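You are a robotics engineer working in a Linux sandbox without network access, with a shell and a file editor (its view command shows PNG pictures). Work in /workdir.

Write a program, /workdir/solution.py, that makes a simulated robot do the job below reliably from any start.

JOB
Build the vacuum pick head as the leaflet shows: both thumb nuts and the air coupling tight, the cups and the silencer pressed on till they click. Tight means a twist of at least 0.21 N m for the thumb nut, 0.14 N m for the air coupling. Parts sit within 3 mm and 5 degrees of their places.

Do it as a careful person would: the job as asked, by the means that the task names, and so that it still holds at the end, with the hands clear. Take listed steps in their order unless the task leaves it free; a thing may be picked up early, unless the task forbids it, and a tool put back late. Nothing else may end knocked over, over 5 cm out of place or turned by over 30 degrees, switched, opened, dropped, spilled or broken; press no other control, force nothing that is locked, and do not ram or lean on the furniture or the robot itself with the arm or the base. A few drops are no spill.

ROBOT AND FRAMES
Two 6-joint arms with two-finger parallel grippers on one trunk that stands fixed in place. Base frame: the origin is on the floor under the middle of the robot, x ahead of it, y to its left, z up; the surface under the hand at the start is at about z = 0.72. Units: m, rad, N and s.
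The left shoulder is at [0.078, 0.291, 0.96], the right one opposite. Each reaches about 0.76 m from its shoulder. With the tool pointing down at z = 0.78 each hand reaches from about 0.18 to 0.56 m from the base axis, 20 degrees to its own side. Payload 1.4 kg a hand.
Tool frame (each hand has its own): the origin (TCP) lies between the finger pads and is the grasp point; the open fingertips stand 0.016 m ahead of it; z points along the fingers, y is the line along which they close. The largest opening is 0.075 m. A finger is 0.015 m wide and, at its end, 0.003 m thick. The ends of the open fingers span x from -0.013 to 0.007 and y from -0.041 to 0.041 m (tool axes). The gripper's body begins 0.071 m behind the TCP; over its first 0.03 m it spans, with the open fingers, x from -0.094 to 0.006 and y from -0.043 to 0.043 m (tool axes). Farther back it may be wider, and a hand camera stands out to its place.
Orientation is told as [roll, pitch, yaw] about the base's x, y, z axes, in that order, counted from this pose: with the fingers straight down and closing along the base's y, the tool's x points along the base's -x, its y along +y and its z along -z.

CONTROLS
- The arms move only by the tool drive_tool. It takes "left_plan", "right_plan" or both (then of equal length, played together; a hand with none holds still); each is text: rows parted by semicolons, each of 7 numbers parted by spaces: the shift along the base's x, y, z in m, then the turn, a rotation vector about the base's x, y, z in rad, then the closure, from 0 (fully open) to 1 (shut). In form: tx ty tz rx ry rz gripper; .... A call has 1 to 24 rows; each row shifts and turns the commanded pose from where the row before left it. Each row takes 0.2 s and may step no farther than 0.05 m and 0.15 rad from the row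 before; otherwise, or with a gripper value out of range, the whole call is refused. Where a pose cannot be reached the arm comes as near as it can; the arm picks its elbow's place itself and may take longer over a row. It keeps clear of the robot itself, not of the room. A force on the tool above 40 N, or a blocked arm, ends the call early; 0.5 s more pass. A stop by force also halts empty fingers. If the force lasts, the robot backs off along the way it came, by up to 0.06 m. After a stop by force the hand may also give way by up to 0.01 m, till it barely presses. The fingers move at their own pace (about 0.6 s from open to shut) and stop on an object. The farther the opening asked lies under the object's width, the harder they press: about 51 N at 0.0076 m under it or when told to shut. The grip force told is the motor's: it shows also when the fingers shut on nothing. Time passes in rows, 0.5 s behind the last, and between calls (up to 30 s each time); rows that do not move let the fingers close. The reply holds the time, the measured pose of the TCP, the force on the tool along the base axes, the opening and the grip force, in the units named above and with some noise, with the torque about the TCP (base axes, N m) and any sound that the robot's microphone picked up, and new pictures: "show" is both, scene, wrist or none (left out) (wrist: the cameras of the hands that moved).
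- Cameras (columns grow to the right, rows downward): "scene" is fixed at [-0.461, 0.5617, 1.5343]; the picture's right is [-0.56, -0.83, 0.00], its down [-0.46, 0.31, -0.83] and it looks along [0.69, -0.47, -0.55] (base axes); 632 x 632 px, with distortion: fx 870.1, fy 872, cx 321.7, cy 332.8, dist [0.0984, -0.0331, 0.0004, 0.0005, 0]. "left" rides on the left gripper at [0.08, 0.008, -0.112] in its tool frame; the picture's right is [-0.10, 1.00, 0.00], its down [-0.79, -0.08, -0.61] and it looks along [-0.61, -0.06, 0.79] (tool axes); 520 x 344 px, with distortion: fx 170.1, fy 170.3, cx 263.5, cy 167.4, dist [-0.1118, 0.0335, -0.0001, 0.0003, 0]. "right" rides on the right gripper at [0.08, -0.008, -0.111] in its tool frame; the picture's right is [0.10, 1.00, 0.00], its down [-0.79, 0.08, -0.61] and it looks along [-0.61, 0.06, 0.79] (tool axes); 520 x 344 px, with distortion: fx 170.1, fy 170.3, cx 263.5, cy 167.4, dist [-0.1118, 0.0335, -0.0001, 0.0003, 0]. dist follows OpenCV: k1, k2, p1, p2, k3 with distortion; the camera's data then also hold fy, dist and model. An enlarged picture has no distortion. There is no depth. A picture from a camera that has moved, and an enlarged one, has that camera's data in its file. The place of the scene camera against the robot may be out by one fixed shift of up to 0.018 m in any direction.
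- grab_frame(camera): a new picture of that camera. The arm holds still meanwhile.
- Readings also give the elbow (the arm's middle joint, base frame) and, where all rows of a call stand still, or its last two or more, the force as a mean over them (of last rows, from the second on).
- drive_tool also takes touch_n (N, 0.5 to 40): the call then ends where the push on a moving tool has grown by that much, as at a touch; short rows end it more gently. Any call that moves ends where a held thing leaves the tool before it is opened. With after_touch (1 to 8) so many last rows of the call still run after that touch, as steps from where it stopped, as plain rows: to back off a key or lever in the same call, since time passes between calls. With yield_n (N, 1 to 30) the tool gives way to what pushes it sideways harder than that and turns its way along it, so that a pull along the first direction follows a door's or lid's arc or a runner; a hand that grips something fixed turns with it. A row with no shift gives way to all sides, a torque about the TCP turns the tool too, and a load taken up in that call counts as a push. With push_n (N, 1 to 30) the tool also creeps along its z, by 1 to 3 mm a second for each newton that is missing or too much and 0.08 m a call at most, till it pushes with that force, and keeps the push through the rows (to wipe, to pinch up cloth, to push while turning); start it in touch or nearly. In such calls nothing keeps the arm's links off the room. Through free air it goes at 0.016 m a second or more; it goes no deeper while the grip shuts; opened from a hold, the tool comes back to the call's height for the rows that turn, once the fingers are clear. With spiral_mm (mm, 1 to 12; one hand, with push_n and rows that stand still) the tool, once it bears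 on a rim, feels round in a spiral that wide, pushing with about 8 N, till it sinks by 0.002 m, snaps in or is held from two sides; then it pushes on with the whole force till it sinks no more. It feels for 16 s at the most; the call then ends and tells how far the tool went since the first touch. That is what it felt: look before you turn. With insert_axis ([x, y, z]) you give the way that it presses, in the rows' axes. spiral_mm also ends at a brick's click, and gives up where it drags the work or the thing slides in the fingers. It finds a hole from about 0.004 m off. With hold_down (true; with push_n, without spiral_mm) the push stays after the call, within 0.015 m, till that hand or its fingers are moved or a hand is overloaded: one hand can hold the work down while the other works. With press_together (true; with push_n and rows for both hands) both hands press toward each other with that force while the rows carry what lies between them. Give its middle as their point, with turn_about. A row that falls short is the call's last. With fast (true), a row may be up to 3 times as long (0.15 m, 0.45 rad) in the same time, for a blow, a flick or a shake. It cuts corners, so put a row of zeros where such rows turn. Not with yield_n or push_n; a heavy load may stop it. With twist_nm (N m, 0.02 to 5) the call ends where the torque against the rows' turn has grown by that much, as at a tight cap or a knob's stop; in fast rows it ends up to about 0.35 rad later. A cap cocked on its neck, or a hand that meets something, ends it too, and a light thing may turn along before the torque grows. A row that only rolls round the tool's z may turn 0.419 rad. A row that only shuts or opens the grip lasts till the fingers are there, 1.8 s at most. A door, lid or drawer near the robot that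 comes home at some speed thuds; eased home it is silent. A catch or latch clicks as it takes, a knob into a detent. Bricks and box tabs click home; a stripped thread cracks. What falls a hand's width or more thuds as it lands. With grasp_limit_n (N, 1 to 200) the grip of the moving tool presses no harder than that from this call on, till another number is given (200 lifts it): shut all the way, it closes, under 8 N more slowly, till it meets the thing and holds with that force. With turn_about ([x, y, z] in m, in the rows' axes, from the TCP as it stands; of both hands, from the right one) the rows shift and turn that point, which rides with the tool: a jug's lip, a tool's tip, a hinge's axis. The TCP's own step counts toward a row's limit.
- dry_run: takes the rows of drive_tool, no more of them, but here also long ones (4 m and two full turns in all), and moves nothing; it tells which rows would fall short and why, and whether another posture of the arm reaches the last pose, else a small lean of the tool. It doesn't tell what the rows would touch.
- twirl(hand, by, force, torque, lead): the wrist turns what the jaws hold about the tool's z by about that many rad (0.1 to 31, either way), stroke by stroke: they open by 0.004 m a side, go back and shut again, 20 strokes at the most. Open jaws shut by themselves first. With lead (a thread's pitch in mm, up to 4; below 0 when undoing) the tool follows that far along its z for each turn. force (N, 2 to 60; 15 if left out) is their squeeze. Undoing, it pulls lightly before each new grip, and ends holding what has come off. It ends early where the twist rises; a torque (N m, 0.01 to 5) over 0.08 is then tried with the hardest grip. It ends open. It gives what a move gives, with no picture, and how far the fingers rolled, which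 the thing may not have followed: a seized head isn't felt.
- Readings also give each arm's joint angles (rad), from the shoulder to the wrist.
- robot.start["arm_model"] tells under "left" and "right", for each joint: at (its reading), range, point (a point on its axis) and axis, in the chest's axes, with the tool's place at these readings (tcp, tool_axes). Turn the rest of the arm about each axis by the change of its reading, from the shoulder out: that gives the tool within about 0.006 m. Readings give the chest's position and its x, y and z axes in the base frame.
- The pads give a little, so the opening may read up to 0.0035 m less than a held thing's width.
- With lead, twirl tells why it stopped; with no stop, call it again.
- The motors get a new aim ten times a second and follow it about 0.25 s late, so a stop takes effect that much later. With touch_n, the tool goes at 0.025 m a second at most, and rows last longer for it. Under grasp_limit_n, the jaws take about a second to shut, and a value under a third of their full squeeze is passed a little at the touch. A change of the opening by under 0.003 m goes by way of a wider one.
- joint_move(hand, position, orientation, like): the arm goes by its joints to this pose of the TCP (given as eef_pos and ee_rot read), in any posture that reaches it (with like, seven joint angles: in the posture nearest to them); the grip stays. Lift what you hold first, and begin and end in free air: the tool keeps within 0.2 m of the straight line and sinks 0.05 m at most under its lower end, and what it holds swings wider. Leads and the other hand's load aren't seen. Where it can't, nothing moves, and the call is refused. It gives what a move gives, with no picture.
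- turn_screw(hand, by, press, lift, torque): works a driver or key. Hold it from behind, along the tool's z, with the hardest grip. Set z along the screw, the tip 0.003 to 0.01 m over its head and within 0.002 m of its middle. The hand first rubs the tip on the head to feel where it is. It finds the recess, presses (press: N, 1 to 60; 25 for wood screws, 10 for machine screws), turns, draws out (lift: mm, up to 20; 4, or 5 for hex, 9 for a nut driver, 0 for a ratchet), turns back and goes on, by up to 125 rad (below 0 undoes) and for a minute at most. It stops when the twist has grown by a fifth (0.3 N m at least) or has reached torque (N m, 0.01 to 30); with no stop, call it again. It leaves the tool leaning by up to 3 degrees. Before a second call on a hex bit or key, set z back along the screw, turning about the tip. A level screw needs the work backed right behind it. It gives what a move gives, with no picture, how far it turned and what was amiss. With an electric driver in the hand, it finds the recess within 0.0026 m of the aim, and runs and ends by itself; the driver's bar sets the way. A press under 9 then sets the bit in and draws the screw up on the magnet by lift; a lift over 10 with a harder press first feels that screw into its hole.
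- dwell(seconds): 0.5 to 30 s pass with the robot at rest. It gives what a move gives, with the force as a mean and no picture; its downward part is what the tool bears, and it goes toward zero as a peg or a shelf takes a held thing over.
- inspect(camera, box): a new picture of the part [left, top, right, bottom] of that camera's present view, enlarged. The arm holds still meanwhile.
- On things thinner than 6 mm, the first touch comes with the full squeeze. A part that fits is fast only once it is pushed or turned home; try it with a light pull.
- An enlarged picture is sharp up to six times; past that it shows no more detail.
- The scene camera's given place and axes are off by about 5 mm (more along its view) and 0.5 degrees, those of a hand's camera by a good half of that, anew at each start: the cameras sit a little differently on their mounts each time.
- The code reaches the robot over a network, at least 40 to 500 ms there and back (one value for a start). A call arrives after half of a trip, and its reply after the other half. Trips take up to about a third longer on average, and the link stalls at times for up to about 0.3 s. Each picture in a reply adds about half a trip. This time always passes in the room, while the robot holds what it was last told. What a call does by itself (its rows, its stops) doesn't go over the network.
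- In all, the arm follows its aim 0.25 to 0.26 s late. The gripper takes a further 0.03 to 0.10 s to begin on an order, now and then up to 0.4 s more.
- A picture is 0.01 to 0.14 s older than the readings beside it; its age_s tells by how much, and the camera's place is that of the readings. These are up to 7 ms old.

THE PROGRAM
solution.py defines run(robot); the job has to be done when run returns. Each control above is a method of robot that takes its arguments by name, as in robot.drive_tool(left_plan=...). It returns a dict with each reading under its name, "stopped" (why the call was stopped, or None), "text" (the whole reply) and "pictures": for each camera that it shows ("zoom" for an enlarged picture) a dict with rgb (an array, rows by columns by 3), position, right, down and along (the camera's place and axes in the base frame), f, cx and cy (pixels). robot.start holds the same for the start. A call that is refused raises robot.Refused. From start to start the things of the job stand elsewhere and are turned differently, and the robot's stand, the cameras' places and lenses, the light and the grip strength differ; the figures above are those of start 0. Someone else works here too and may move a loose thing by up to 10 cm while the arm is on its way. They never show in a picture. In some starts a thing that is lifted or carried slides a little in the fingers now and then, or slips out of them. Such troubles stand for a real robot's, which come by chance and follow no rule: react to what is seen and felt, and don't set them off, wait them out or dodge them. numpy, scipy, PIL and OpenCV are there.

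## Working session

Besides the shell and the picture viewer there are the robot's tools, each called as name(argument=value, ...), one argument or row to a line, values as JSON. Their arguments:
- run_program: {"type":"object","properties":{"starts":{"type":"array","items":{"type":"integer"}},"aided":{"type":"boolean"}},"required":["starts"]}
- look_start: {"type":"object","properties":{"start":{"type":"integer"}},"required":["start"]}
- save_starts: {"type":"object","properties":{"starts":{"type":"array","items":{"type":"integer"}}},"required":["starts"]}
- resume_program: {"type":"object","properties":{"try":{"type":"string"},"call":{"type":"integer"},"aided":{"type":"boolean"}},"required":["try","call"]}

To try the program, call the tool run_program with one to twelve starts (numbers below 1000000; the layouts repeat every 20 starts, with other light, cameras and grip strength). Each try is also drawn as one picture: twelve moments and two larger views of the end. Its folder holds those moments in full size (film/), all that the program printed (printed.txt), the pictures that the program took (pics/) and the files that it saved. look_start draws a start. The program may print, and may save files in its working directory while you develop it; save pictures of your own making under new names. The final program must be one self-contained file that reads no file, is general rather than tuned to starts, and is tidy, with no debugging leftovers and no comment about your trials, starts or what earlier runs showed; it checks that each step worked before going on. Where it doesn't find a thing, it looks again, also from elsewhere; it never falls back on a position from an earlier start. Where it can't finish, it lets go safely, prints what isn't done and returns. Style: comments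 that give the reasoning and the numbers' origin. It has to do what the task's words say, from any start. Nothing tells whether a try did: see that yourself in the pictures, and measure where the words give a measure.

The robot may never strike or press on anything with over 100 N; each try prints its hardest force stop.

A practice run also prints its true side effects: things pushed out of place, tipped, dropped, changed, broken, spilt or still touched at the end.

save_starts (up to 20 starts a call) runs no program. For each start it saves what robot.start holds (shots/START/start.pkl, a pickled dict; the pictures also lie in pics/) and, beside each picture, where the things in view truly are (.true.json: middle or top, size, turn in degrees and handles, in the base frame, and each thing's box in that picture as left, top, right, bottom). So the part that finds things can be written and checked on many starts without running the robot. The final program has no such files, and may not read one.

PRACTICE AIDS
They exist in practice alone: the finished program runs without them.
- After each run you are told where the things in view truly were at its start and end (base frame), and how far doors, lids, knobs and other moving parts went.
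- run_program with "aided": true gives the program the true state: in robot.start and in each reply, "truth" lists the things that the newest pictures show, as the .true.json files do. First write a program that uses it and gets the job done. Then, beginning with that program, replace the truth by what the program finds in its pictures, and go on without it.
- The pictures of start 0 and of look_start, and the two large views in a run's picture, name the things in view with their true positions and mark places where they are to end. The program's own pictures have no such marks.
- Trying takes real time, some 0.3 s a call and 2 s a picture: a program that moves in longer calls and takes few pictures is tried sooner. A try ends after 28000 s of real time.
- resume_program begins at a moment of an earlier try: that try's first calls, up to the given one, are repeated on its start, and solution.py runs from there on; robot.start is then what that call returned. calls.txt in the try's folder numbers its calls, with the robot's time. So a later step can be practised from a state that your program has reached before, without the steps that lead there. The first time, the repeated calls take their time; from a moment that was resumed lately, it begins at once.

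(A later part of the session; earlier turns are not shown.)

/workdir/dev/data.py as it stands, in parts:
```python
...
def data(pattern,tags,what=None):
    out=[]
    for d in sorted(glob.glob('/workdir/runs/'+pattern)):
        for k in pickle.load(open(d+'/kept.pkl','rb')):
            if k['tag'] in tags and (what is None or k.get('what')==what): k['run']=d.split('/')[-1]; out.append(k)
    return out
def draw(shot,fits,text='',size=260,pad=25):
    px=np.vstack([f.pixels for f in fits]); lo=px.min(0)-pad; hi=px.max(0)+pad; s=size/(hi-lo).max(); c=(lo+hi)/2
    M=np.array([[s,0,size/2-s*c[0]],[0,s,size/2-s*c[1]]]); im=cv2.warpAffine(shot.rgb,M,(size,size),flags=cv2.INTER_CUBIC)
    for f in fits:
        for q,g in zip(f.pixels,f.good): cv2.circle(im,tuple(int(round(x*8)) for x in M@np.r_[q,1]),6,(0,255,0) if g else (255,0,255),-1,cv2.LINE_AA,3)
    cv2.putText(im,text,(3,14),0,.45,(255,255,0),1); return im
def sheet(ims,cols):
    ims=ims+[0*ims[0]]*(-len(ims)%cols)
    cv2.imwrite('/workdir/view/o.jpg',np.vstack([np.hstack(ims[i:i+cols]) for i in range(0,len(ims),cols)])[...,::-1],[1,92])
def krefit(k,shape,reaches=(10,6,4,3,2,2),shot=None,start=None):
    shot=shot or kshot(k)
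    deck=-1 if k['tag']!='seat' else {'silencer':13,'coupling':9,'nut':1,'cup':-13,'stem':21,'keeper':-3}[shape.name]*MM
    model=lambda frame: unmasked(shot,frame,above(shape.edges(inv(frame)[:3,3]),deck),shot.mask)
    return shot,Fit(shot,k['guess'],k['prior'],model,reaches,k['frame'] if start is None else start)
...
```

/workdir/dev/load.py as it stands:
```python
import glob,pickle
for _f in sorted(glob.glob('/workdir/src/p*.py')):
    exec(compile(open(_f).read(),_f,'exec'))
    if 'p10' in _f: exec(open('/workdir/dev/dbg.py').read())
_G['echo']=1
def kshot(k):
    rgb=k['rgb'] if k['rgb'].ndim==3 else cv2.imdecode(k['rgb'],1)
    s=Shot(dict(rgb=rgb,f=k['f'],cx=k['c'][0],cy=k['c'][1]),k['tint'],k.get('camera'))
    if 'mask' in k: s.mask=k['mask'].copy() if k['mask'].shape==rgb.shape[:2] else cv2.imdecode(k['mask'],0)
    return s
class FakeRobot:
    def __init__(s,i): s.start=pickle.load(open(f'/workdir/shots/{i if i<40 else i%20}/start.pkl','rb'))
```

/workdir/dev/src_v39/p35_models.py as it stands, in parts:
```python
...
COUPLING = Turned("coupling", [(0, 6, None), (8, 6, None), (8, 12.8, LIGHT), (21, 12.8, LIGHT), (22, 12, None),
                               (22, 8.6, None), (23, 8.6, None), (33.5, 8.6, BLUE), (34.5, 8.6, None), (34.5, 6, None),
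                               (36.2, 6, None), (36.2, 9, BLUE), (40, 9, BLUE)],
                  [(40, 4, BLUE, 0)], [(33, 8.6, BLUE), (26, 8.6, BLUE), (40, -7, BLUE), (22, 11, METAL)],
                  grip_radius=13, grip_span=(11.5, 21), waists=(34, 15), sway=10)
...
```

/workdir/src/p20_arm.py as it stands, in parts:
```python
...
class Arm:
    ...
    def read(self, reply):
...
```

View /workdir/runs/042_start43/film.png

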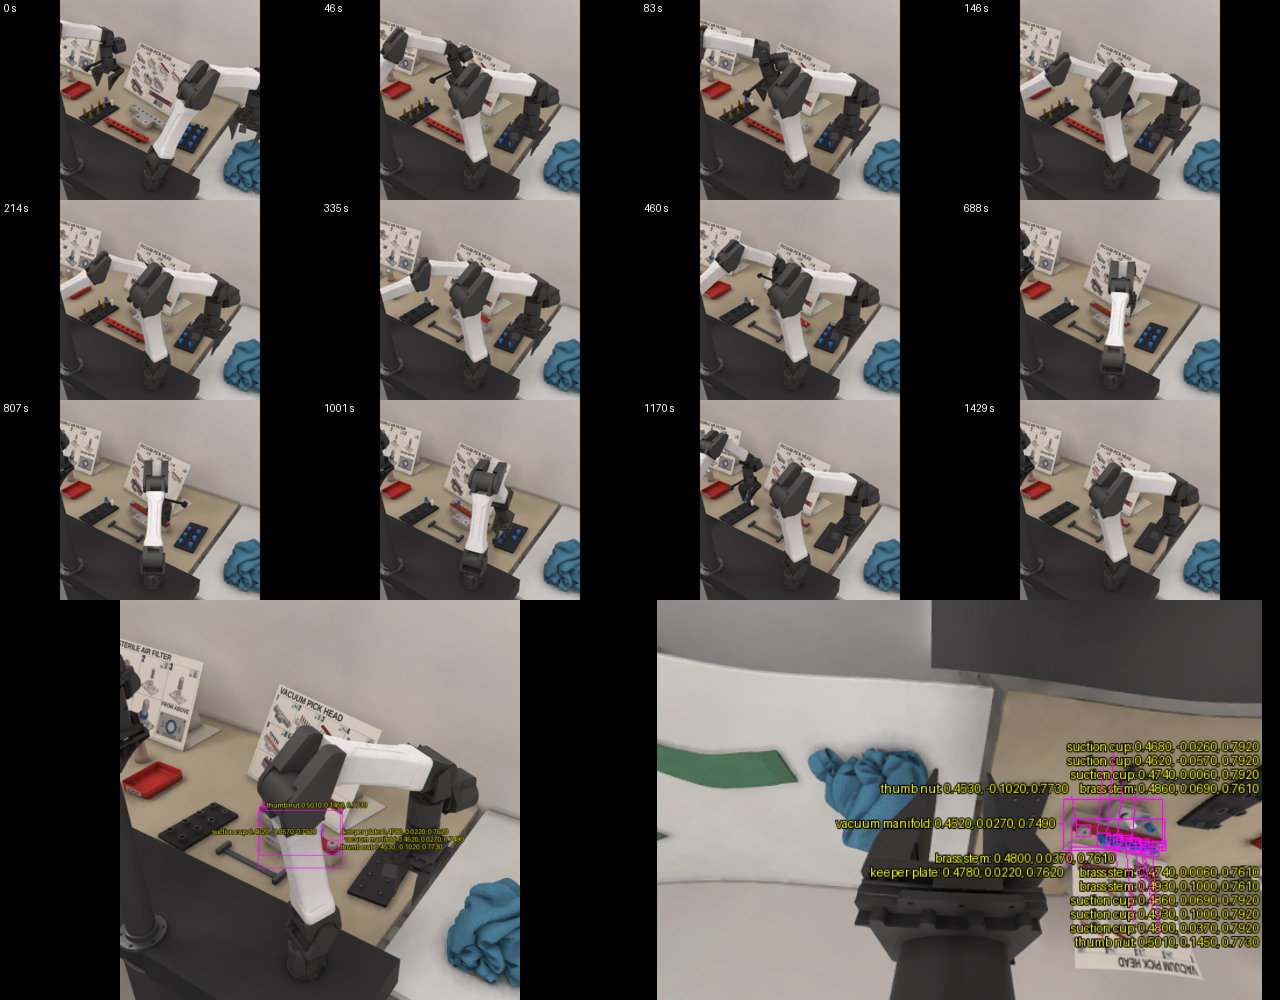

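```bash
cd /workdir; cat > dev/n25.py <<'EOF'
exec(open('/workdir/dev/data.py').read())
ims=[]
for run in ('042_start43','042_start40','042_start42'):
  for x in data(run,('seat',),'coupling')[-1:]:
    s,f=krefit(x,COUPLING,(2,)); ims.append(draw(s,[f],'%s %d'%(run,x['n']),380,30))
sheet(ims,3)
EOF
python3 dev/n25.py; for d in runs/042_start* runs/037_start* runs/036_start*; do echo -n "${d:5:3}/${d: -2}: "; awk '/ stroke /{h=$4; z=$0} / end /{e=$0} /DONE the (coupling|nut)/{printf "%s est %s meas %s | ", substr($5,1,1), h, $(12)}' $d/trace.txt; echo; done
```

```text
042/40: n est 0.61 meas 0.09 | n est 0.51 meas 0.18 | c est 0.37 meas 0.02 | 
042/41: n est 0.85 meas 0.48 | n est 0.03 meas 0.25 | c est 0.82 meas -0.12 | 
042/42: n est 0.54 meas -0.14 | n est 0.76 meas 0.34 | c est 0.40 meas -0.08 | 
042/43: n est 0.16 meas -0.30 | n est 0.65 meas 0.22 | c est 1.95 meas 1.32 | 
042/46: n est 0.70 meas 0.31 | n est 0.95 meas 0.78 | c est 0.29 meas 0.08 | 
042/47: n est 0.70 meas 0.38 | n est 0.37 meas 0.37 | c est 0.02 meas -0.22 | 
042/49: n est 0.75 meas 0.48 | n est 0.03 meas 0.14 | c est 0.40 meas -0.24 | 
042/50: n est 0.46 meas 0.30 | n est 0.47 meas 0.50 | c est 0.52 meas -0.05 | 
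042/51: n est 0.56 meas 0.35 | n est 0.48 meas 0.08 | c est -0.05 meas -0.08 | 
042/52: n est 0.17 meas 0.11 | n est 0.49 meas 0.20 | c est 0.47 meas 0.16 | 
042/54: n est 0.52 meas 0.13 | n est 1.10 meas 0.62 | c est -0.23 meas -0.44 | 
042/58: n est 0.34 meas -0.29 | n est 0.96 meas 0.58 | c est 0.46 meas 0.02 | 
037/20: n est 0.67 meas 0.28 | n est 0.61 meas 0.30 | c est 0.54 meas 0.06 | 
037/24: n est 1.18 meas 0.87 | n est 0.42 meas 0.21 | c est 1.03 meas -0.22 | 
037/25: n est 0.71 meas 0.26 | n est 0.82 meas 0.36 | c est 0.48 meas -0.12 | 
037/26: n est 0.52 meas 0.28 | n est 0.78 meas 0.69 | c est -0.07 meas -0.44 | 
037/28: n est 0.32 meas 0.18 | n est 0.62 meas 0.38 | c est 0.67 meas 0.38 | 
037/33: n est 0.65 meas 0.37 | n est 0.84 meas 0.17 | c est -0.54 meas -0.75 | 
037/35: n est 0.44 meas 0.14 | n est 0.56 meas 0.28 | c est 0.86 meas 0.00 | 
037/36: n est 0.99 meas 0.28 | n est 0.33 meas 0.07 | c est 0.42 meas -0.12 | 
037/37: n est 0.20 meas 0.39 | n est 0.81 meas 0.63 | c est -0.20 meas -0.57 | 
037/39: n est 1.62 meas 0.38 | n est 0.63 meas 0.27 | c est 0.40 meas -0.09 | 
036/22: 
036/25: 
036/26: 
036/30: 
036/33: 
036/34: 
```

View /workdir/view/o.jpg

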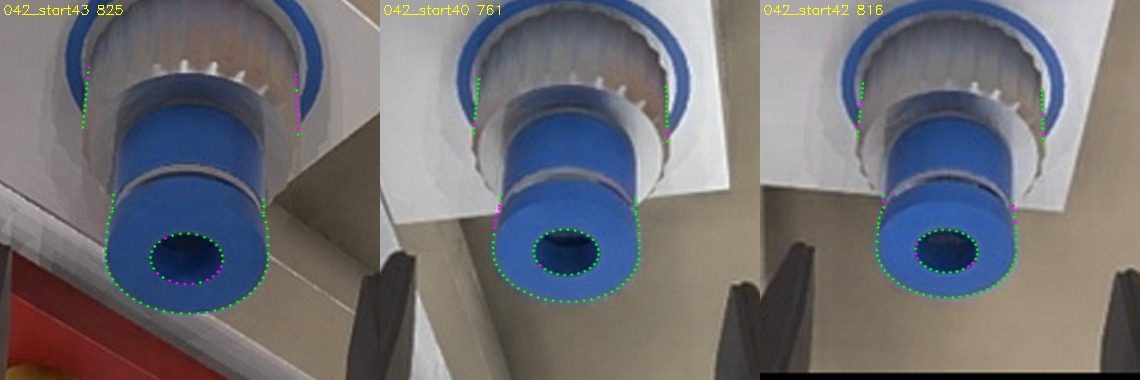

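```bash
cd /workdir && ls src dev | head -100 && wc -l src/* && cat src/p50*
```

```text
dev:
a1.py
a3.py
a4.py
a5.py
a6.py
a7.py
a8.py
a9.py
b1.py
b10.py
b11.py
b2.py
b3.py
b4.py
b5.py
b6.py
b7.py
b8.py
b9.py
base.py
c1.py
calls.py
common.py
data.py
dbg.py
e1.py
e10.py
e11.py
e12.py
e13.py
e14.py
e15.py
e16.py
e17.py
e18.py
e19.py
e2.py
e20.py
e21.py
e22.py
e23.py
e24.py
e25.py
e26.py
e3.py
e4.py
e5.py
e6.py
e7.py
e8.py
e9.py
ed.py
far.py
far2.py
fit0.py
jsteps.py
lay.py
load.py
mk_resume.py
n1.py
n10.py
n11.py
n12.py
n13.py
n14.py
n15.py
n16.py
n17.py
n18.py
n19.py
n2.py
n20.py
n21.py
n22.py
n23.py
n24.py
n25.py
n3.py
n4.py
n5.py
n6.py
n7.py
n8.py
n9.py
planall.py
plot.py
prof.py
resume.blob
src_v0
src_v34
src_v36
src_v37
src_v38
src_v38b
src_v39
steps.py
sv.py
svt.py
tau.py
   132 src/p10_geometry.py
   319 src/p20_arm.py
   207 src/p30_vision.py
   187 src/p35_models.py
   187 src/p40_eyes.py
   146 src/p42_survey.py
   271 src/p45_bench.py
   513 src/p50_fitter.py
   329 src/p55_job.py
    12 src/p60_run.py
  2303 total
# ---------------------------------------------------------------- what a hand does with one part

LEANS = np.arange(0, 41, 8) * DEG  # a lean gains about 4 mm of reach for each degree
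FULL_GRIP = 200  # as a limit on the grip force, this lifts the limit
# The search reaches (pixels) of a fit from a guess that is good to some millimetres, or to one.
WIDE, NARROW = (20, 14, 10, 7, 5, 3, 2, 2), (6, 4, 3, 2, 2)


class Place:
    """Where a part belongs on the manifold, in mm: its foot is first guided at entry and ends at seat."""

    def __init__(self, shape, x, y, entry, seat):
        self.shape, self.frame = shape, pose(np.array([x, y, seat]) * MM)
        self.depth = (entry - seat) * MM
        self.thing = None  # the part, once it is there
        self.failures = Counter()  # of each hand and grip, at taking a part for it
        self.done = False

    def __str__(self):
        return f"the {self.shape.name} at {self.frame[0, 3] / MM:+.0f} mm along the manifold"


def fit_part(shot, shape, guess, cov, reaches, start=None):
    """Fits a part in a picture. The guess, the start and the result's place are frames of the room."""
    def model(frame):
        edges = unmasked(shot, frame, shape.edges(inv(frame)[:3, 3]), shot.mask)
        return edges[in_sight(carry(shot.camera @ frame, edges[:, :3]), shot.camera[:3, 3], shot.obstacles)]

    seen = lambda frame: inv(shot.camera) @ frame
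    fit = Fit(shot, seen(guess), cov, model, reaches, seen(guess if start is None else start))
    fit.place = shot.camera @ fit.frame
    return fit


def best_fit(fits):
    return max(fits, key=lambda fit: fit.share)


def outline_scores(shot, thing, shifts):
    """How well a part's edges agree with the picture (up to 1) after each of these shifts.

    A step counts across an edge, and counts against it along the edge.
    """
    frame = inv(shot.camera) @ thing.frame
    edges = thing.shape.edges(inv(frame)[:3, 3])[::2]
    pixels, normals = edge_normals(shot, frame, edges)
    cell = 1.2 * MM * shot.focal / frame[2, 3]
    moves = shot.pixels(carry(inv(shot.camera), thing.frame[:3, 3] + shifts)) - shot.pixels(frame[:3, 3])
    cells, index = np.unique((moves / cell).round(), axis=0, return_inverse=True)
    value = lambda way: shot.sample(edges[:, 9], pixels + cell * (cells[:, None] + way))
    across, along = (np.nan_to_num(value(way) - value(-way)) for way in (normals, normals[:, ::-1] * (1, -1)))
    rises = np.where(edges[:, 10] == 0, np.abs(across), across * edges[:, 10]) - np.abs(along)
    return (np.clip(rises / 0.1, 0, 1).sum(axis=1) / (len(edges) + 20))[index.ravel()]


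def sought(shot, thing, span=12):
    """The better of the fits that begin at a loose part's place, and where its outline agrees best within the span (mm)."""
    shifts = np.mgrid[-span:span + 1:1.2, -span:span + 1:1.2, 0:1].reshape(3, -1).T * MM
    shift = shifts[(outline_scores(shot, thing, shifts) - 4 * norm(shifts, axis=1)).argmax()]
    cov = thing.doubt + spread(0.7, 0.3)  # from one posture to the next the arm's own place is in doubt too
    return best_fit([fit_part(shot, thing.shape, thing.frame, cov, WIDE, shifted(thing.frame, way)) for way in (0, shift)])


def tumbled(shots, shape, spot):
    """How a part stands or lies within 2 cm of a spot on its floor: (the share of its edges found, the part).

    Its outline is sought at many tilts and headings. The best find of each sector is fitted to all pictures in turn.
    """
    shifts = np.mgrid[-21:22:1.5, -21:22:1.5, -12:13:3].reshape(3, -1).T * MM
    sectors = [([0], [0]), ([180], [0])] + [
        (tilts, range(first, first + width, 15))
        for tilts, width in (([80, 100], 30), ([30, 60], 90), ([120, 150], 90)) for first in range(0, 360, width)]
    starts = []
    for tilts, yaws in sectors:
        guesses = [Thing(shape, resting(shape, spot, leaning(yaw * DEG, tilt * DEG))) for tilt in tilts for yaw in yaws]
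        scores = np.array([sum(outline_scores(shot, guess, shifts) for shot in shots) for guess in guesses])
        scores -= 15 * np.abs(shifts[:, 2])  # it may lie on something's edge, but seldom does
        guess, shift = np.unravel_index(scores.argmax(), scores.shape)
        starts.append(Thing(shape, shifted(guesses[guess].frame, shifts[shift])))
    results = []
    for thing in starts:
        thing.doubt = spread_about(thing.frame, pose(thing.waist), 3, 8)
        fits = []
        for shot in shots * 2:
            fits.append(sought(shot, thing, 6))
            if fits[-1].hits:
                thing.frame, thing.doubt = fits[-1].place, fits[-1].cov
        hits, sought_for = np.sum([(fit.hits, len(fit.edges)) for fit in fits[len(shots):]], axis=0)
        # A few edges are found anywhere. A part neither floats nor sinks into what it lies on,
        # and one with its middle in an obstacle is a part that is known already.
        room, middle = (clearance(points, shots[0].obstacles + [PLATFORM]) for points in (thing.hull, thing.middle[None]))
        results.append((hits / (sought_for + 40) - 30 * max(0, abs(room) - 7 * MM) - (middle < -2 * MM), thing))
    return max(results, key=lambda result: result[0])


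class Crank:
    """Swings a hand about the axis of a part on its thread. at(yaw) gives the tool's pose.

    The camera's weight bends the soft wrist differently at each yaw, by up to 3 mm at the fingers.
    So the commands' lead is learnt with open jaws, in the middle of the stroke and at both ends.
    """

    def __init__(self, hand, at, yaws):
        self.hand, self.at = hand, at
        self.stations = np.linspace(*yaws, 3)
        self.leads = np.tile(hand.lead, (3, 1))
        self.yaw = self.stations[1]
        for end in (2, 0):
            self.swing(self.stations[end], 0.12)
            self.leads[end] = hand.command - hand.joints

    def swing(self, last, step, **options):
        """Turns to that yaw in rows of that step (rad). Returns whether the twist has stopped it."""
        hand = self.hand
        lead = np.polyfit(self.stations, self.leads, 2)
        joints, path = hand.joints, [hand.command] if "opening" in options else []
        for yaw in np.linspace(self.yaw, last, int(abs(last - self.yaw) / step) + 2)[1:]:
            joints = hand.reach(self.at(yaw), joints)
            path.append(joints + np.polyval(lead, yaw))
        stopped = hand.drive(path, **options)
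        self.yaw = last + gap(self.at(last), hand.pose)[5] * stopped
        return stopped

    def wind_back(self, opening):
        """Opens, and goes to the beginning of the stroke."""
        hand, target = self.hand, self.at(self.stations[0])
        self.swing(self.stations[0], 0.12, opening=opening)
        hand.lead = self.leads[0] + 0.3 * (hand.command - hand.joints - self.leads[0])
        for _ in range(3):
            if norm(gap(hand.pose, target)[:3]) > 1.5 * MM:
                hand.correct(target)
        self.leads[0] = hand.lead

    def tighten(self, least):
        """Turns on in ever smaller steps. Returns whether the part got surely that tight before the stroke ended.

        The joint's own friction adds about 0.08 N m to the twist that is read, which also scatters by 0.04.
        So the fewer readings are taken together, the wider the margin. The manifold turns along at 0.55 N m.
        """
        twists = [0] * 40 + [self.hand.twist]
        while self.yaw > self.stations[2]:
            self.swing(self.yaw - np.interp(twists[-1], (0.12, 0.14, 0.24), (0.06, 0.03, 0.02)), 0.12, still=1)
            twists.append(self.hand.twist)
            SAY("tighten", self.hand.twist, (self.hand.command - self.hand.joints) * 1e3, TRUE(None, self.hand.pose))  #DBG
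            if any(np.mean(twists[-count:]) > least + margin for count, margin in ((1, 0.25), (3, 0.16), (40, 0.09))):
                return True
        return False


class Fitter:
    """Works with one hand at a time, while the other one is parked."""

    def __init__(self, robot):
        self.belief = Belief()
        self.bench = Bench(self.belief)
        self.hands = [Hand(robot, side, self.belief) for side in ("right", "left")]
        self.hand = self.hands[0]

    def use(self, hand):
        if hand is not self.hand:
            self.hand.park()
            self.hand = hand

    def nearer_hand(self, point):
        return min(self.hands, key=lambda hand: hand.distance(point))

    # ---- seeing

    def manifold_shot(self, margin, place=None):
        """A picture of the manifold, or of a place and the 13 cm of the bar next to it."""
        points = np.c_[MANIFOLD_OUTLINE, np.zeros(len(MANIFOLD_OUTLINE))] * MM
        if place and place.shape is not KEEPER:
            middle = np.clip(place.frame[0, 3] / MM, -75, 75)
            points = np.vstack([np.array([(middle + x, y, 0) for x in (-65, 65) for y in (-20, 20)]) * MM,
                                carry(place.frame, place.shape.hull + UP * place.depth)])
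        shot = self.hand.look(carry(self.belief.manifold, points), margin, 4)
        if self.hand.held:
            shot.hide(carry(self.hand.load, self.hand.held.shape.hull), 5)
        return shot

    def search_manifold(self, shot, span, yaws, cell):
        """The manifold's frame in the camera's, within that span and those yaws of where it is believed."""
        plane = inv(shot.camera) @ self.belief.manifold
        edges = self.bench.assembly_edges(shot, plane)
        if len(edges) < 50:
            return plane
        return search_plane(shot, plane, flattened(edges, inv(plane)[:3, 3]), span, yaws * DEG, cell)[1]

    def fit_manifold(self, shot, span=0.0, least=0.65, without=None):
        """Takes the manifold's place in a picture into the belief, if that least share of its edges is found."""
        start = inv(shot.camera) @ self.belief.manifold
        if span:
            start = self.search_manifold(shot, span, np.arange(-9, 10, 1.5), 1.5 * MM)
        edges = self.bench.assembly_edges(shot, start, without)
        fit = self.hand.track_manifold(shot, lambda frame: edges, (8, 5, 3, 2, 2), start)
        SHOW("man", shot, [fit], span, fit.evidence[2] * U6, bad=fit.share < 0.78)  #DBG
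        if fit.share < least or fit.hits < 60:
            return False
        self.belief.update(*fit.evidence)
        shot.camera = self.hand.camera
        return True

    def follow_manifold(self, shot, without=None):
        """The same for a manifold that may have been pushed a little."""
        if not self.fit_manifold(shot, without=without):
            self.belief.jostle_manifold(8, 3)
            if not self.fit_manifold(shot, 15 * MM, without=without):
                raise Missing("the manifold is not where it was")

    def see_load(self, cov=spread((0.5, 0.5, 0.3), 0.7)):
        """Finds how the part sits in the fingers, also after it has slid or swung between the pads."""
        hand, shape = self.hand, self.hand.held.shape
        shot = hand.look(carry(hand.load, shape.hull), 12 * MM)
        fit = fit_part(shot, shape, hand.load, cov, (10,) + NARROW)
        if fit.share < 0.75:
            slid = spread_about(hand.held.frame, pose(PAD), (4, 1, 4), (6, 10, 0.5))  # a cup also cocks, held by its lip
            other = best_fit([
                fit_part(shot, shape, hand.load, slid, WIDE, hand.pose @ swing @ hand.held.frame @ pose(UP * slide * MM))
                for swing in (pose(PAD, turn((0, angle * DEG, 0))) @ pose(-PAD) for angle in (0, -12, 12))
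                for slide in (0, -5, -10)])
            if other.share > max(fit.share + 0.12, 0.65):  # the freer fit always finds a little more
                fit = other
        SHOW("load", shot, [fit], shape.name, step_between(hand.load, fit.place) * U6, bad=fit.share < 0.75)  #DBG
        if fit.share < 0.5:
            raise Trouble(f"the {shape.name} is not seen properly in the {hand.side} hand")
        hand.hold(shape, inv(hand.pose) @ fit.place)

    def locate(self, thing):
        """Finds a loose part within 12 mm of its place. False if it had to be examined, which may change the plan."""
        shot = self.hand.look(thing.hull, 14 * MM, 5)
        shot.obstacles = self.bench.blocks_near(thing.waist, thing)
        fit = sought(shot, thing)
        SHOW("part", shot, [fit], thing.shape.name, gap(thing.frame, fit.place) * U6, bad=fit.share < 0.7 or not thing.stands)  #DBG
        if thing.examined and len(fit.edges) < 60:
            return True  # it is hidden from here, but has been seen from three other sides
        if thing.shape is not KEEPER and not thing.examined:
            SAY("   upended", sought(shot, Thing(thing.shape, thing.upended())).share)  #DBG
            if fit.share < max(0.65, sought(shot, Thing(thing.shape, thing.upended())).share):
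                self.bench.loose.remove(thing)
                self.examine(thing.middle, [thing.shape])
                return False
        if fit.share < 0.5:
            raise Missing(f"a {thing.shape.name} is not where it was")
        thing.frame, thing.doubt = fit.place, fit.cov
        return True

    def examine(self, point, shapes):
        """Looks at a point from three sides. If a part of one of these shapes is there, it counts as loose."""
        self.use(self.nearer_hand(point))
        shots = [self.hand.look(point, 48 * MM, 5) for swing in (-70, 0, 70) if self.hand.face(point, swing, 20, 0.23)]
        if not shots:
            return
        for shot in shots:
            shot.obstacles = self.bench.blocks_near(point)
        spot = np.r_[point[:2], self.bench.floor(point)]
        share, found = max((tumbled(shots, shape, spot) for shape in shapes), key=lambda result: result[0])
        for shot in shots: SHOW("lying", shot, [sought(shot, found, 6)], found.shape.name, share, found.waist, found.frame[:3, 2], [s.name for s in shapes], bad=True)  #DBG
        if share > 0.58:  # parts come to 0.6 or more, other things to about 0.5
            found.examined = True
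            self.bench.loose.append(found)

    def height_over_seat(self, place):
        """How far a part stands over its seat, as the hand's camera now sees it."""
        self.belief.jostle_manifold(0.5, 0.2)
        shot = self.manifold_shot(5 * MM, place)
        self.follow_manifold(shot, place.thing)
        seat, eye = self.belief.manifold @ place.frame, shot.camera[:3, 3]
        for other in map(self.bench.placed, self.bench.fitted):
            if place.shape is KEEPER and other.shape is not KEEPER or (
                    other.shape is not KEEPER and norm((other.waist - eye)[:2]) < norm((seat[:3, 3] - eye)[:2]) - 10 * MM):
                shot.hide(other.hull[other.hull[:, 2] > self.belief.manifold[2, 3]])
        deck = self.bench.deck(place) - place.frame[2, 3]
        model = lambda frame: unmasked(shot, frame, above(place.shape.edges(inv(frame)[:3, 3]), deck), shot.mask)
        guess = inv(shot.camera) @ seat
        fit = best_fit([Fit(shot, guess, spread((0.3, 0.3, 10), (1, 1, 0.3)), model, (10,) + NARROW, guess @ pose(UP * height))
                        for height in np.arange(0, place.depth + 2 * MM, 3 * MM)])
        SHOW("seat", shot, [fit], place.shape.name, step_between(guess, fit.frame) * U6, bad=fit.share < 0.7)  #DBG
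        if fit.share < 0.5:
            raise Missing(f"{place} is not seen there")
        return step_between(guess, fit.frame)[2]

    # ---- taking and letting go

    def hover(self, thing, target, grip):
        """Goes to where the open fingertips are 14 mm over a part. Returns the way back from the gripping pose."""
        rise = thing.hull[:, 2].max() - carry(target, TIPS)[:, 2].min() + 14 * MM
        rise = rise / math.cos(grip.roll) + math.tan(abs(grip.roll)) * grip.opening(thing.shape) / 2
        self.hand.travel(shifted(target, upward(target) * rise), opening=grip.opening(thing.shape))
        return rise

    def come_down(self, target, rise):
        self.hand.line_up(shifted(target, upward(target) * (rise - 8 * MM)), 2.5 * MM)
        self.hand.correct(shifted(target, upward(target) * 6 * MM), stride=12 * MM)
        self.hand.line_up(target, 1.5 * MM, stride=4 * MM)

    def pick(self, thing, grip, yaw):
        """Takes a part, unless it proves to lie otherwise than was thought."""
        hand, shape = self.hand, thing.shape
        floor = self.bench.floor(thing.waist)
        rise = self.hover(thing, grip.pose(thing, yaw, floor), grip)
        if not self.locate(thing):
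            return
        target = grip.pose(thing, thing.suited(yaw), floor)
        self.come_down(target, rise)
        SAY("grip", gap(hand.pose, target)[:3] * 1e3)  #DBG
        hand.grip(0, grasp_limit_n=FULL_GRIP)
        self.bench.loose.remove(thing)
        frame = inv(hand.pose) @ thing.frame
        frame[:3, 3] -= carry(frame, UP * grip.waist) * (0, 1, 0)  # the jaws have centred it
        hand.hold(shape, frame)
        hand.correct(shifted(hand.pose, UP * 25 * MM), stride=8 * MM)
        hand.move(hand.eased(shifted(hand.pose, UP * 45 * MM)))
        self.see_load(spread((0.7, 0.7, 0.5), 1.5))

    def let_go(self, top, opening):
        """Opens without sideways strain and rises till the fingertips are 15 mm over that height."""
        hand = self.hand
        hand.relax(1)  # a slack arm may float up by 2 mm, and take the part along
        hand.held = None
        hand.grip(opening)
        rise = top + 15 * MM - carry(hand.pose, TIPS)[:, 2].min()
        if rise > 0:
            hand.move(hand.eased(shifted(hand.pose, UP * rise)), stride=12 * MM)

    def set_down(self, frame):
        """Puts the held part on the table at this frame."""
        hand, shape = self.hand, self.hand.held.shape
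        at = lambda height: hand.holding(shifted(frame, UP * height * MM))
        hand.travel(at(20))
        with suppress(Trouble):  # one that cannot be seen has to be put down all the same
            self.see_load()
        for height in (10, 4, -2):
            hand.correct(at(height), stride=4 * MM)
        hand.press(2)
        thing = Thing(shape, hand.load)
        SAY("set down", gap(frame, hand.load) * U6)  #DBG
        self.let_go(thing.hull[:, 2].max(), 2 * shape.radius + LOOSE_MARGIN)
        # It comes to rest on its foot, its side or its head, whichever is nearest.
        tilt = round(tilt_of(thing.frame) / (90 * DEG)) * 90 * DEG
        spot = np.r_[thing.middle[:2], carry(frame, shape.hull)[:, 2].min()]
        self.bench.loose.append(Thing(shape, resting(shape, spot, leaning(heading(thing.frame[:3, 1]) - 90 * DEG, tilt))))

    def rake(self, thing):
        """Drags a part that the fingers cannot get round toward the open, with their shut tips on its top."""
        bench, hull, floor = self.bench, thing.hull, self.bench.floor(thing.middle)
        self.use(self.nearer_hand(thing.middle))
        hand, top = self.hand, hull[hull[:, 2] > hull[:, 2].max() - 2 * MM].mean(axis=0)
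        walls = [one for one in bench.blocks(thing) if one[-1] > floor]
        space = lambda way: sum(min(beside(hull + way * share, walls)[0].min(), 15 * MM) for share in (0.3, 0.6, 1))
        way = max((toward(yaw * DEG) * 30 * MM for yaw in range(0, 360, 15)),
                  key=lambda way: space(way) - 0.2 * hand.distance(top + way))
        touching = lambda yaw, lean: pose(top, tool_axes(yaw, lean)) @ pose(-TIPS.mean(axis=0))
        stances = [(*bench.stance(hand, lambda yaw: touching(yaw, lean), 0, thing), lean) for lean in LEANS]
        _, yaw, lean = min(stances, key=lambda stance: stance[0] + 2 * stance[2])
        if yaw is None:
            raise Trouble(f"the fingers cannot get at the {thing.shape.name}")
        target = touching(yaw, lean)
        SAY("rake", top, way * 1e3, yaw / DEG, lean / DEG, _)  #DBG
        hand.travel(shifted(target, UP * 25 * MM), opening=0)
        self.come_down(target, 25 * MM)
        path = hand.route([shifted(target, share * way - UP * 2 * MM) for share in (0, 1)], 4 * MM)
        hand.drive(np.array(path) + hand.lead + hand.effort(4, top), still=1)
        SAY("raked", gap(target, hand.pose) * U6, hand.force)  #DBG
        self.let_go(top[2], 0)
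        bench.loose.remove(thing)
        self.examine(thing.middle + way / 2, [thing.shape])

    # ---- fitting

    def occupy(self, place, height):
        """Notes that a part is in its place, that high over its seat."""
        place.thing = Thing(place.shape, place.frame @ pose(UP * height))
        self.bench.fitted.append(place.thing)

    def insert(self, place, yaw):
        """Brings the held part to its place, and lets go of it when it is in as far as it goes without turning."""
        hand, shape = self.hand, place.shape

        def entry(height=0):
            seat = Thing(shape, self.belief.manifold @ place.frame)
            return flat_pose(*(seat.frame[:3, 3] + UP * (place.depth + height * MM)), seat.suited(yaw))

        lift = 8 if shape is KEEPER else 0  # the stems' barbs stand that much over the shoulders that guide it
        hand.travel(hand.holding(entry(18 + lift)))
        for _ in range(3):
            self.see_load()
            self.follow_manifold(self.manifold_shot(5 * MM, place))
            far = norm(gap(hand.load, entry())[:2]) > 8 * MM
            hand.line_up(hand.holding(entry((18 if far else 10) + lift)), 2 * MM)
            if not far:
                break
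        hand.heard = ""
        hand.correct(hand.holding(entry(5 + lift)), stride=4 * MM)
        if shape is COUPLING:
            self.feel_in(self.feel_rim(entry()), 1.7 * MM)
        else:
            self.feel_in(entry(), {NUT: 2.2, KEEPER: 5}.get(shape, 3.2) * MM)
        if shape not in TIGHT:
            self.push_home(place, shifted(entry(), -UP * place.depth))
        self.occupy(place, place.depth - 3 * MM if shape in TIGHT else 0)
        self.let_go(self.bench.placed(place.thing).hull[:, 2].max() + lift * 3 * MM, 2 * shape.grip_radius + CLOSE_MARGIN)

    def feel_rim(self, entry):
        """The entry at the height at which the held part stands on the manifold's block, 12 mm beside its hole.

        A thread lets a part in by only 3.4 mm, and the pictures tell that height to no better than 2 mm.
        """
        hand, beside_hole = self.hand, shifted(entry, self.belief.manifold[:3, 0] * 12 * MM)
        hand.correct(hand.holding(shifted(beside_hole, UP * 3 * MM)))
        hand.sink(shifted(beside_hole, -UP * 3.5 * MM))
        hand.press(3)
        SAY("rim", gap(entry, hand.load) * U6)  #DBG
        # The error is partly one of distance from the camera, so about half of it shows sideways too.
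        sight = unit((entry - hand.camera)[:3, 3] * (1, 1, 0))
        return shifted(entry, gap(entry, hand.load)[2] * (UP - 0.45 * sight))

    def feel_in(self, entry, depth):
        """Lowers the held part until it is that deep under the entry.

        The holes forgive about 1 mm, and are seen to about as much. Where the part stays on the rim,
        the hole is not; it is then lifted and tried where the hole now most likely is.
        """
        spots = np.moveaxis(np.mgrid[-20:21, -20:21, 0:1][..., 0], 0, 2) * 0.25 * MM
        chance = np.exp(-0.5 * (norm(spots, axis=2) / (1.4 * MM)) ** 2)
        for _ in range(12):
            aim = shifted(entry, spots.reshape(-1, 3)[cv2.GaussianBlur(chance, (0, 0), 3).argmax()])
            self.hand.line_up(self.hand.holding(shifted(aim, UP * 2.5 * MM)), 1.2 * MM, stride=4 * MM)
            trace = [gap(entry, aim) * U6, gap(entry, self.hand.load) * U6]  #DBG
            for rest in self.nudges(aim, depth):
                trace.append(gap(entry, rest) * U6)  #DBG
                way = gap(entry, rest)[:3]
                if -way[2] > depth:
                    if norm(way[:2]) > 5 * MM:
                        raise Trouble(f"the {self.hand.held.shape.name} has slid off beside its place")
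                    SAY("in", _, " ".join("(%.1f %.1f %.1f|%.1f)" % tuple(w[[0, 1, 2, 5]]) for w in trace))  #DBG
                    return
                chance *= 1 - 0.5 * np.exp(-(norm((spots - way)[..., :2], axis=2) / MM) ** 4)
            SAY("not in", " ".join("(%.1f %.1f %.1f|%.1f)" % tuple(w[[0, 1, 2, 5]]) for w in trace))  #DBG
        raise Trouble(f"the {self.hand.held.shape.name} does not go in")

    def nudges(self, aim, depth):
        """Sets the held part down with about 4 N, and yields its frame after that and after each nudge.

        Friction holds it off the aim, so the command is moved farther and farther until it slides there.
        """
        hand, offset, spin = self.hand, np.zeros(3), 0
        for count in range(4):
            hand.sink(pose(aim[:3, 3] + offset - UP * (depth + 1.5 * MM), turn(UP * spin) @ aim[:3, :3]), min(count, 2))
            if count and 1.2 * MM < gap(hand.load, aim)[2] < depth:
                hand.press(2 + 2 * count)  # it may be in already, and only rub on the wall
                hand.press(3)  # the hand bends by up to 0.3 mm for each newton, which would pass for depth
            yield hand.load
            miss = gap(hand.load, aim)
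            way = miss[:3] * (1, 1, 0)
            offset += unit(way) * np.clip(1.3 * norm(way), 1.2 * MM, 3 * MM)  # more would drag the manifold along
            spin += miss[5]

    def push_home(self, place, seat):
        """Pushes ever harder until the part is down, and has clicked if it is one that clicks."""
        hand = self.hand
        hand.correct(hand.holding(shifted(seat, -UP * 3 * MM)), stride=5 * MM)
        for force in (4, 8, 14, 22):
            hand.press(force)
            SAY("pressed", force, gap(seat, hand.load) * U6, hand.heard)  #DBG
            if "snap" in hand.heard if place.shape in CLICKING else gap(seat, hand.load)[2] < 2 * MM:
                return
        if gap(seat, hand.load)[2] > place.depth / 2:
            raise Trouble(f"{place} does not go home")

    def screw(self, place, grip, yaws):
        """Runs a part down its thread in strokes from the first of the yaws to the last, and tightens it."""
        hand, shape, thing = self.hand, place.shape, place.thing
        stroke = PITCH * (yaws[0] - yaws[1]) / (2 * math.pi)
        at = lambda yaw: grip.pose(self.bench.placed(thing), yaw)
        rise = self.hover(self.bench.placed(thing), at(np.mean(yaws)), grip)
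        height = self.height_over_seat(place)
        thing.frame = place.frame @ pose(UP * height)
        self.come_down(at(np.mean(yaws)), rise)
        crank, snug = Crank(hand, at, yaws), False
        while height > -2.5 * MM:  # the fingers lose up to a tenth of a stroke
            crank.wind_back(grip.opening(shape))
            SAY("stroke", height * 1e3, gap(at(yaws[0]), hand.pose) * U6, TRUE(shape, hand.pose))  #DBG
            hand.grip(0, grasp_limit_n=FULL_GRIP)
            if hand.opening < 1.6 * shape.grip_radius:
                raise Missing(f"{place} is not between the fingers")
            # The stop on the twist comes late, so the strokes that may meet the seat are slow.
            snug = snug or crank.swing(yaws[1], 0.12 if height > stroke + 0.5 * MM else 0.06, twist_nm=0.1)
            SAY("   end", snug, hand.twist, (crank.yaw - yaws[1]) / DEG, gap(at(crank.yaw), hand.pose) * U6, TRUE(shape, hand.pose))  #DBG
            if snug or hand.twist > 0.15:
                if crank.tighten(TIGHT[shape]):
                    thing.frame = place.frame
                    return self.let_go(self.bench.placed(thing).hull[:, 2].max(), grip.opening(shape))
                snug = hand.twist > 0.12
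            height -= stroke
            thing.frame = place.frame @ pose(UP * max(height, 0))
        raise Trouble(f"{place} does not get tight")

    def pull(self, stud, grip, yaw, way):
        """Drags the manifold by one of its studs."""
        hand = self.hand
        rise = self.hover(self.bench.placed(stud), grip.pose(self.bench.placed(stud), yaw), grip)
        self.follow_manifold(self.manifold_shot(5 * MM))
        target = grip.pose(self.bench.placed(stud), yaw)
        self.come_down(target, rise)
        hand.grip(0, grasp_limit_n=FULL_GRIP)
        # The soft arm trails by about 12 mm under the manifold's friction.
        hand.drive(np.array(hand.route([shifted(target, way + unit(way) * 12 * MM)], 6 * MM)) + hand.lead, still=1)
        # The bar turns about a point near its other stud.
        along, across, _ = gap(target, hand.pose)[:3] @ self.belief.manifold[:3, :3]
        self.belief.place_manifold(self.belief.manifold @ flat_pose(along, 0.45 * across, 0, 0.55 * across / stud.frame[0, 3]), 8, 3)
        SAY("pulled", way * 1e3, gap(target, hand.pose) * U6)  #DBG
        self.let_go(self.bench.placed(stud).hull[:, 2].max(), grip.opening(STUD))
        self.follow_manifold(self.manifold_shot(15 * MM))
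```

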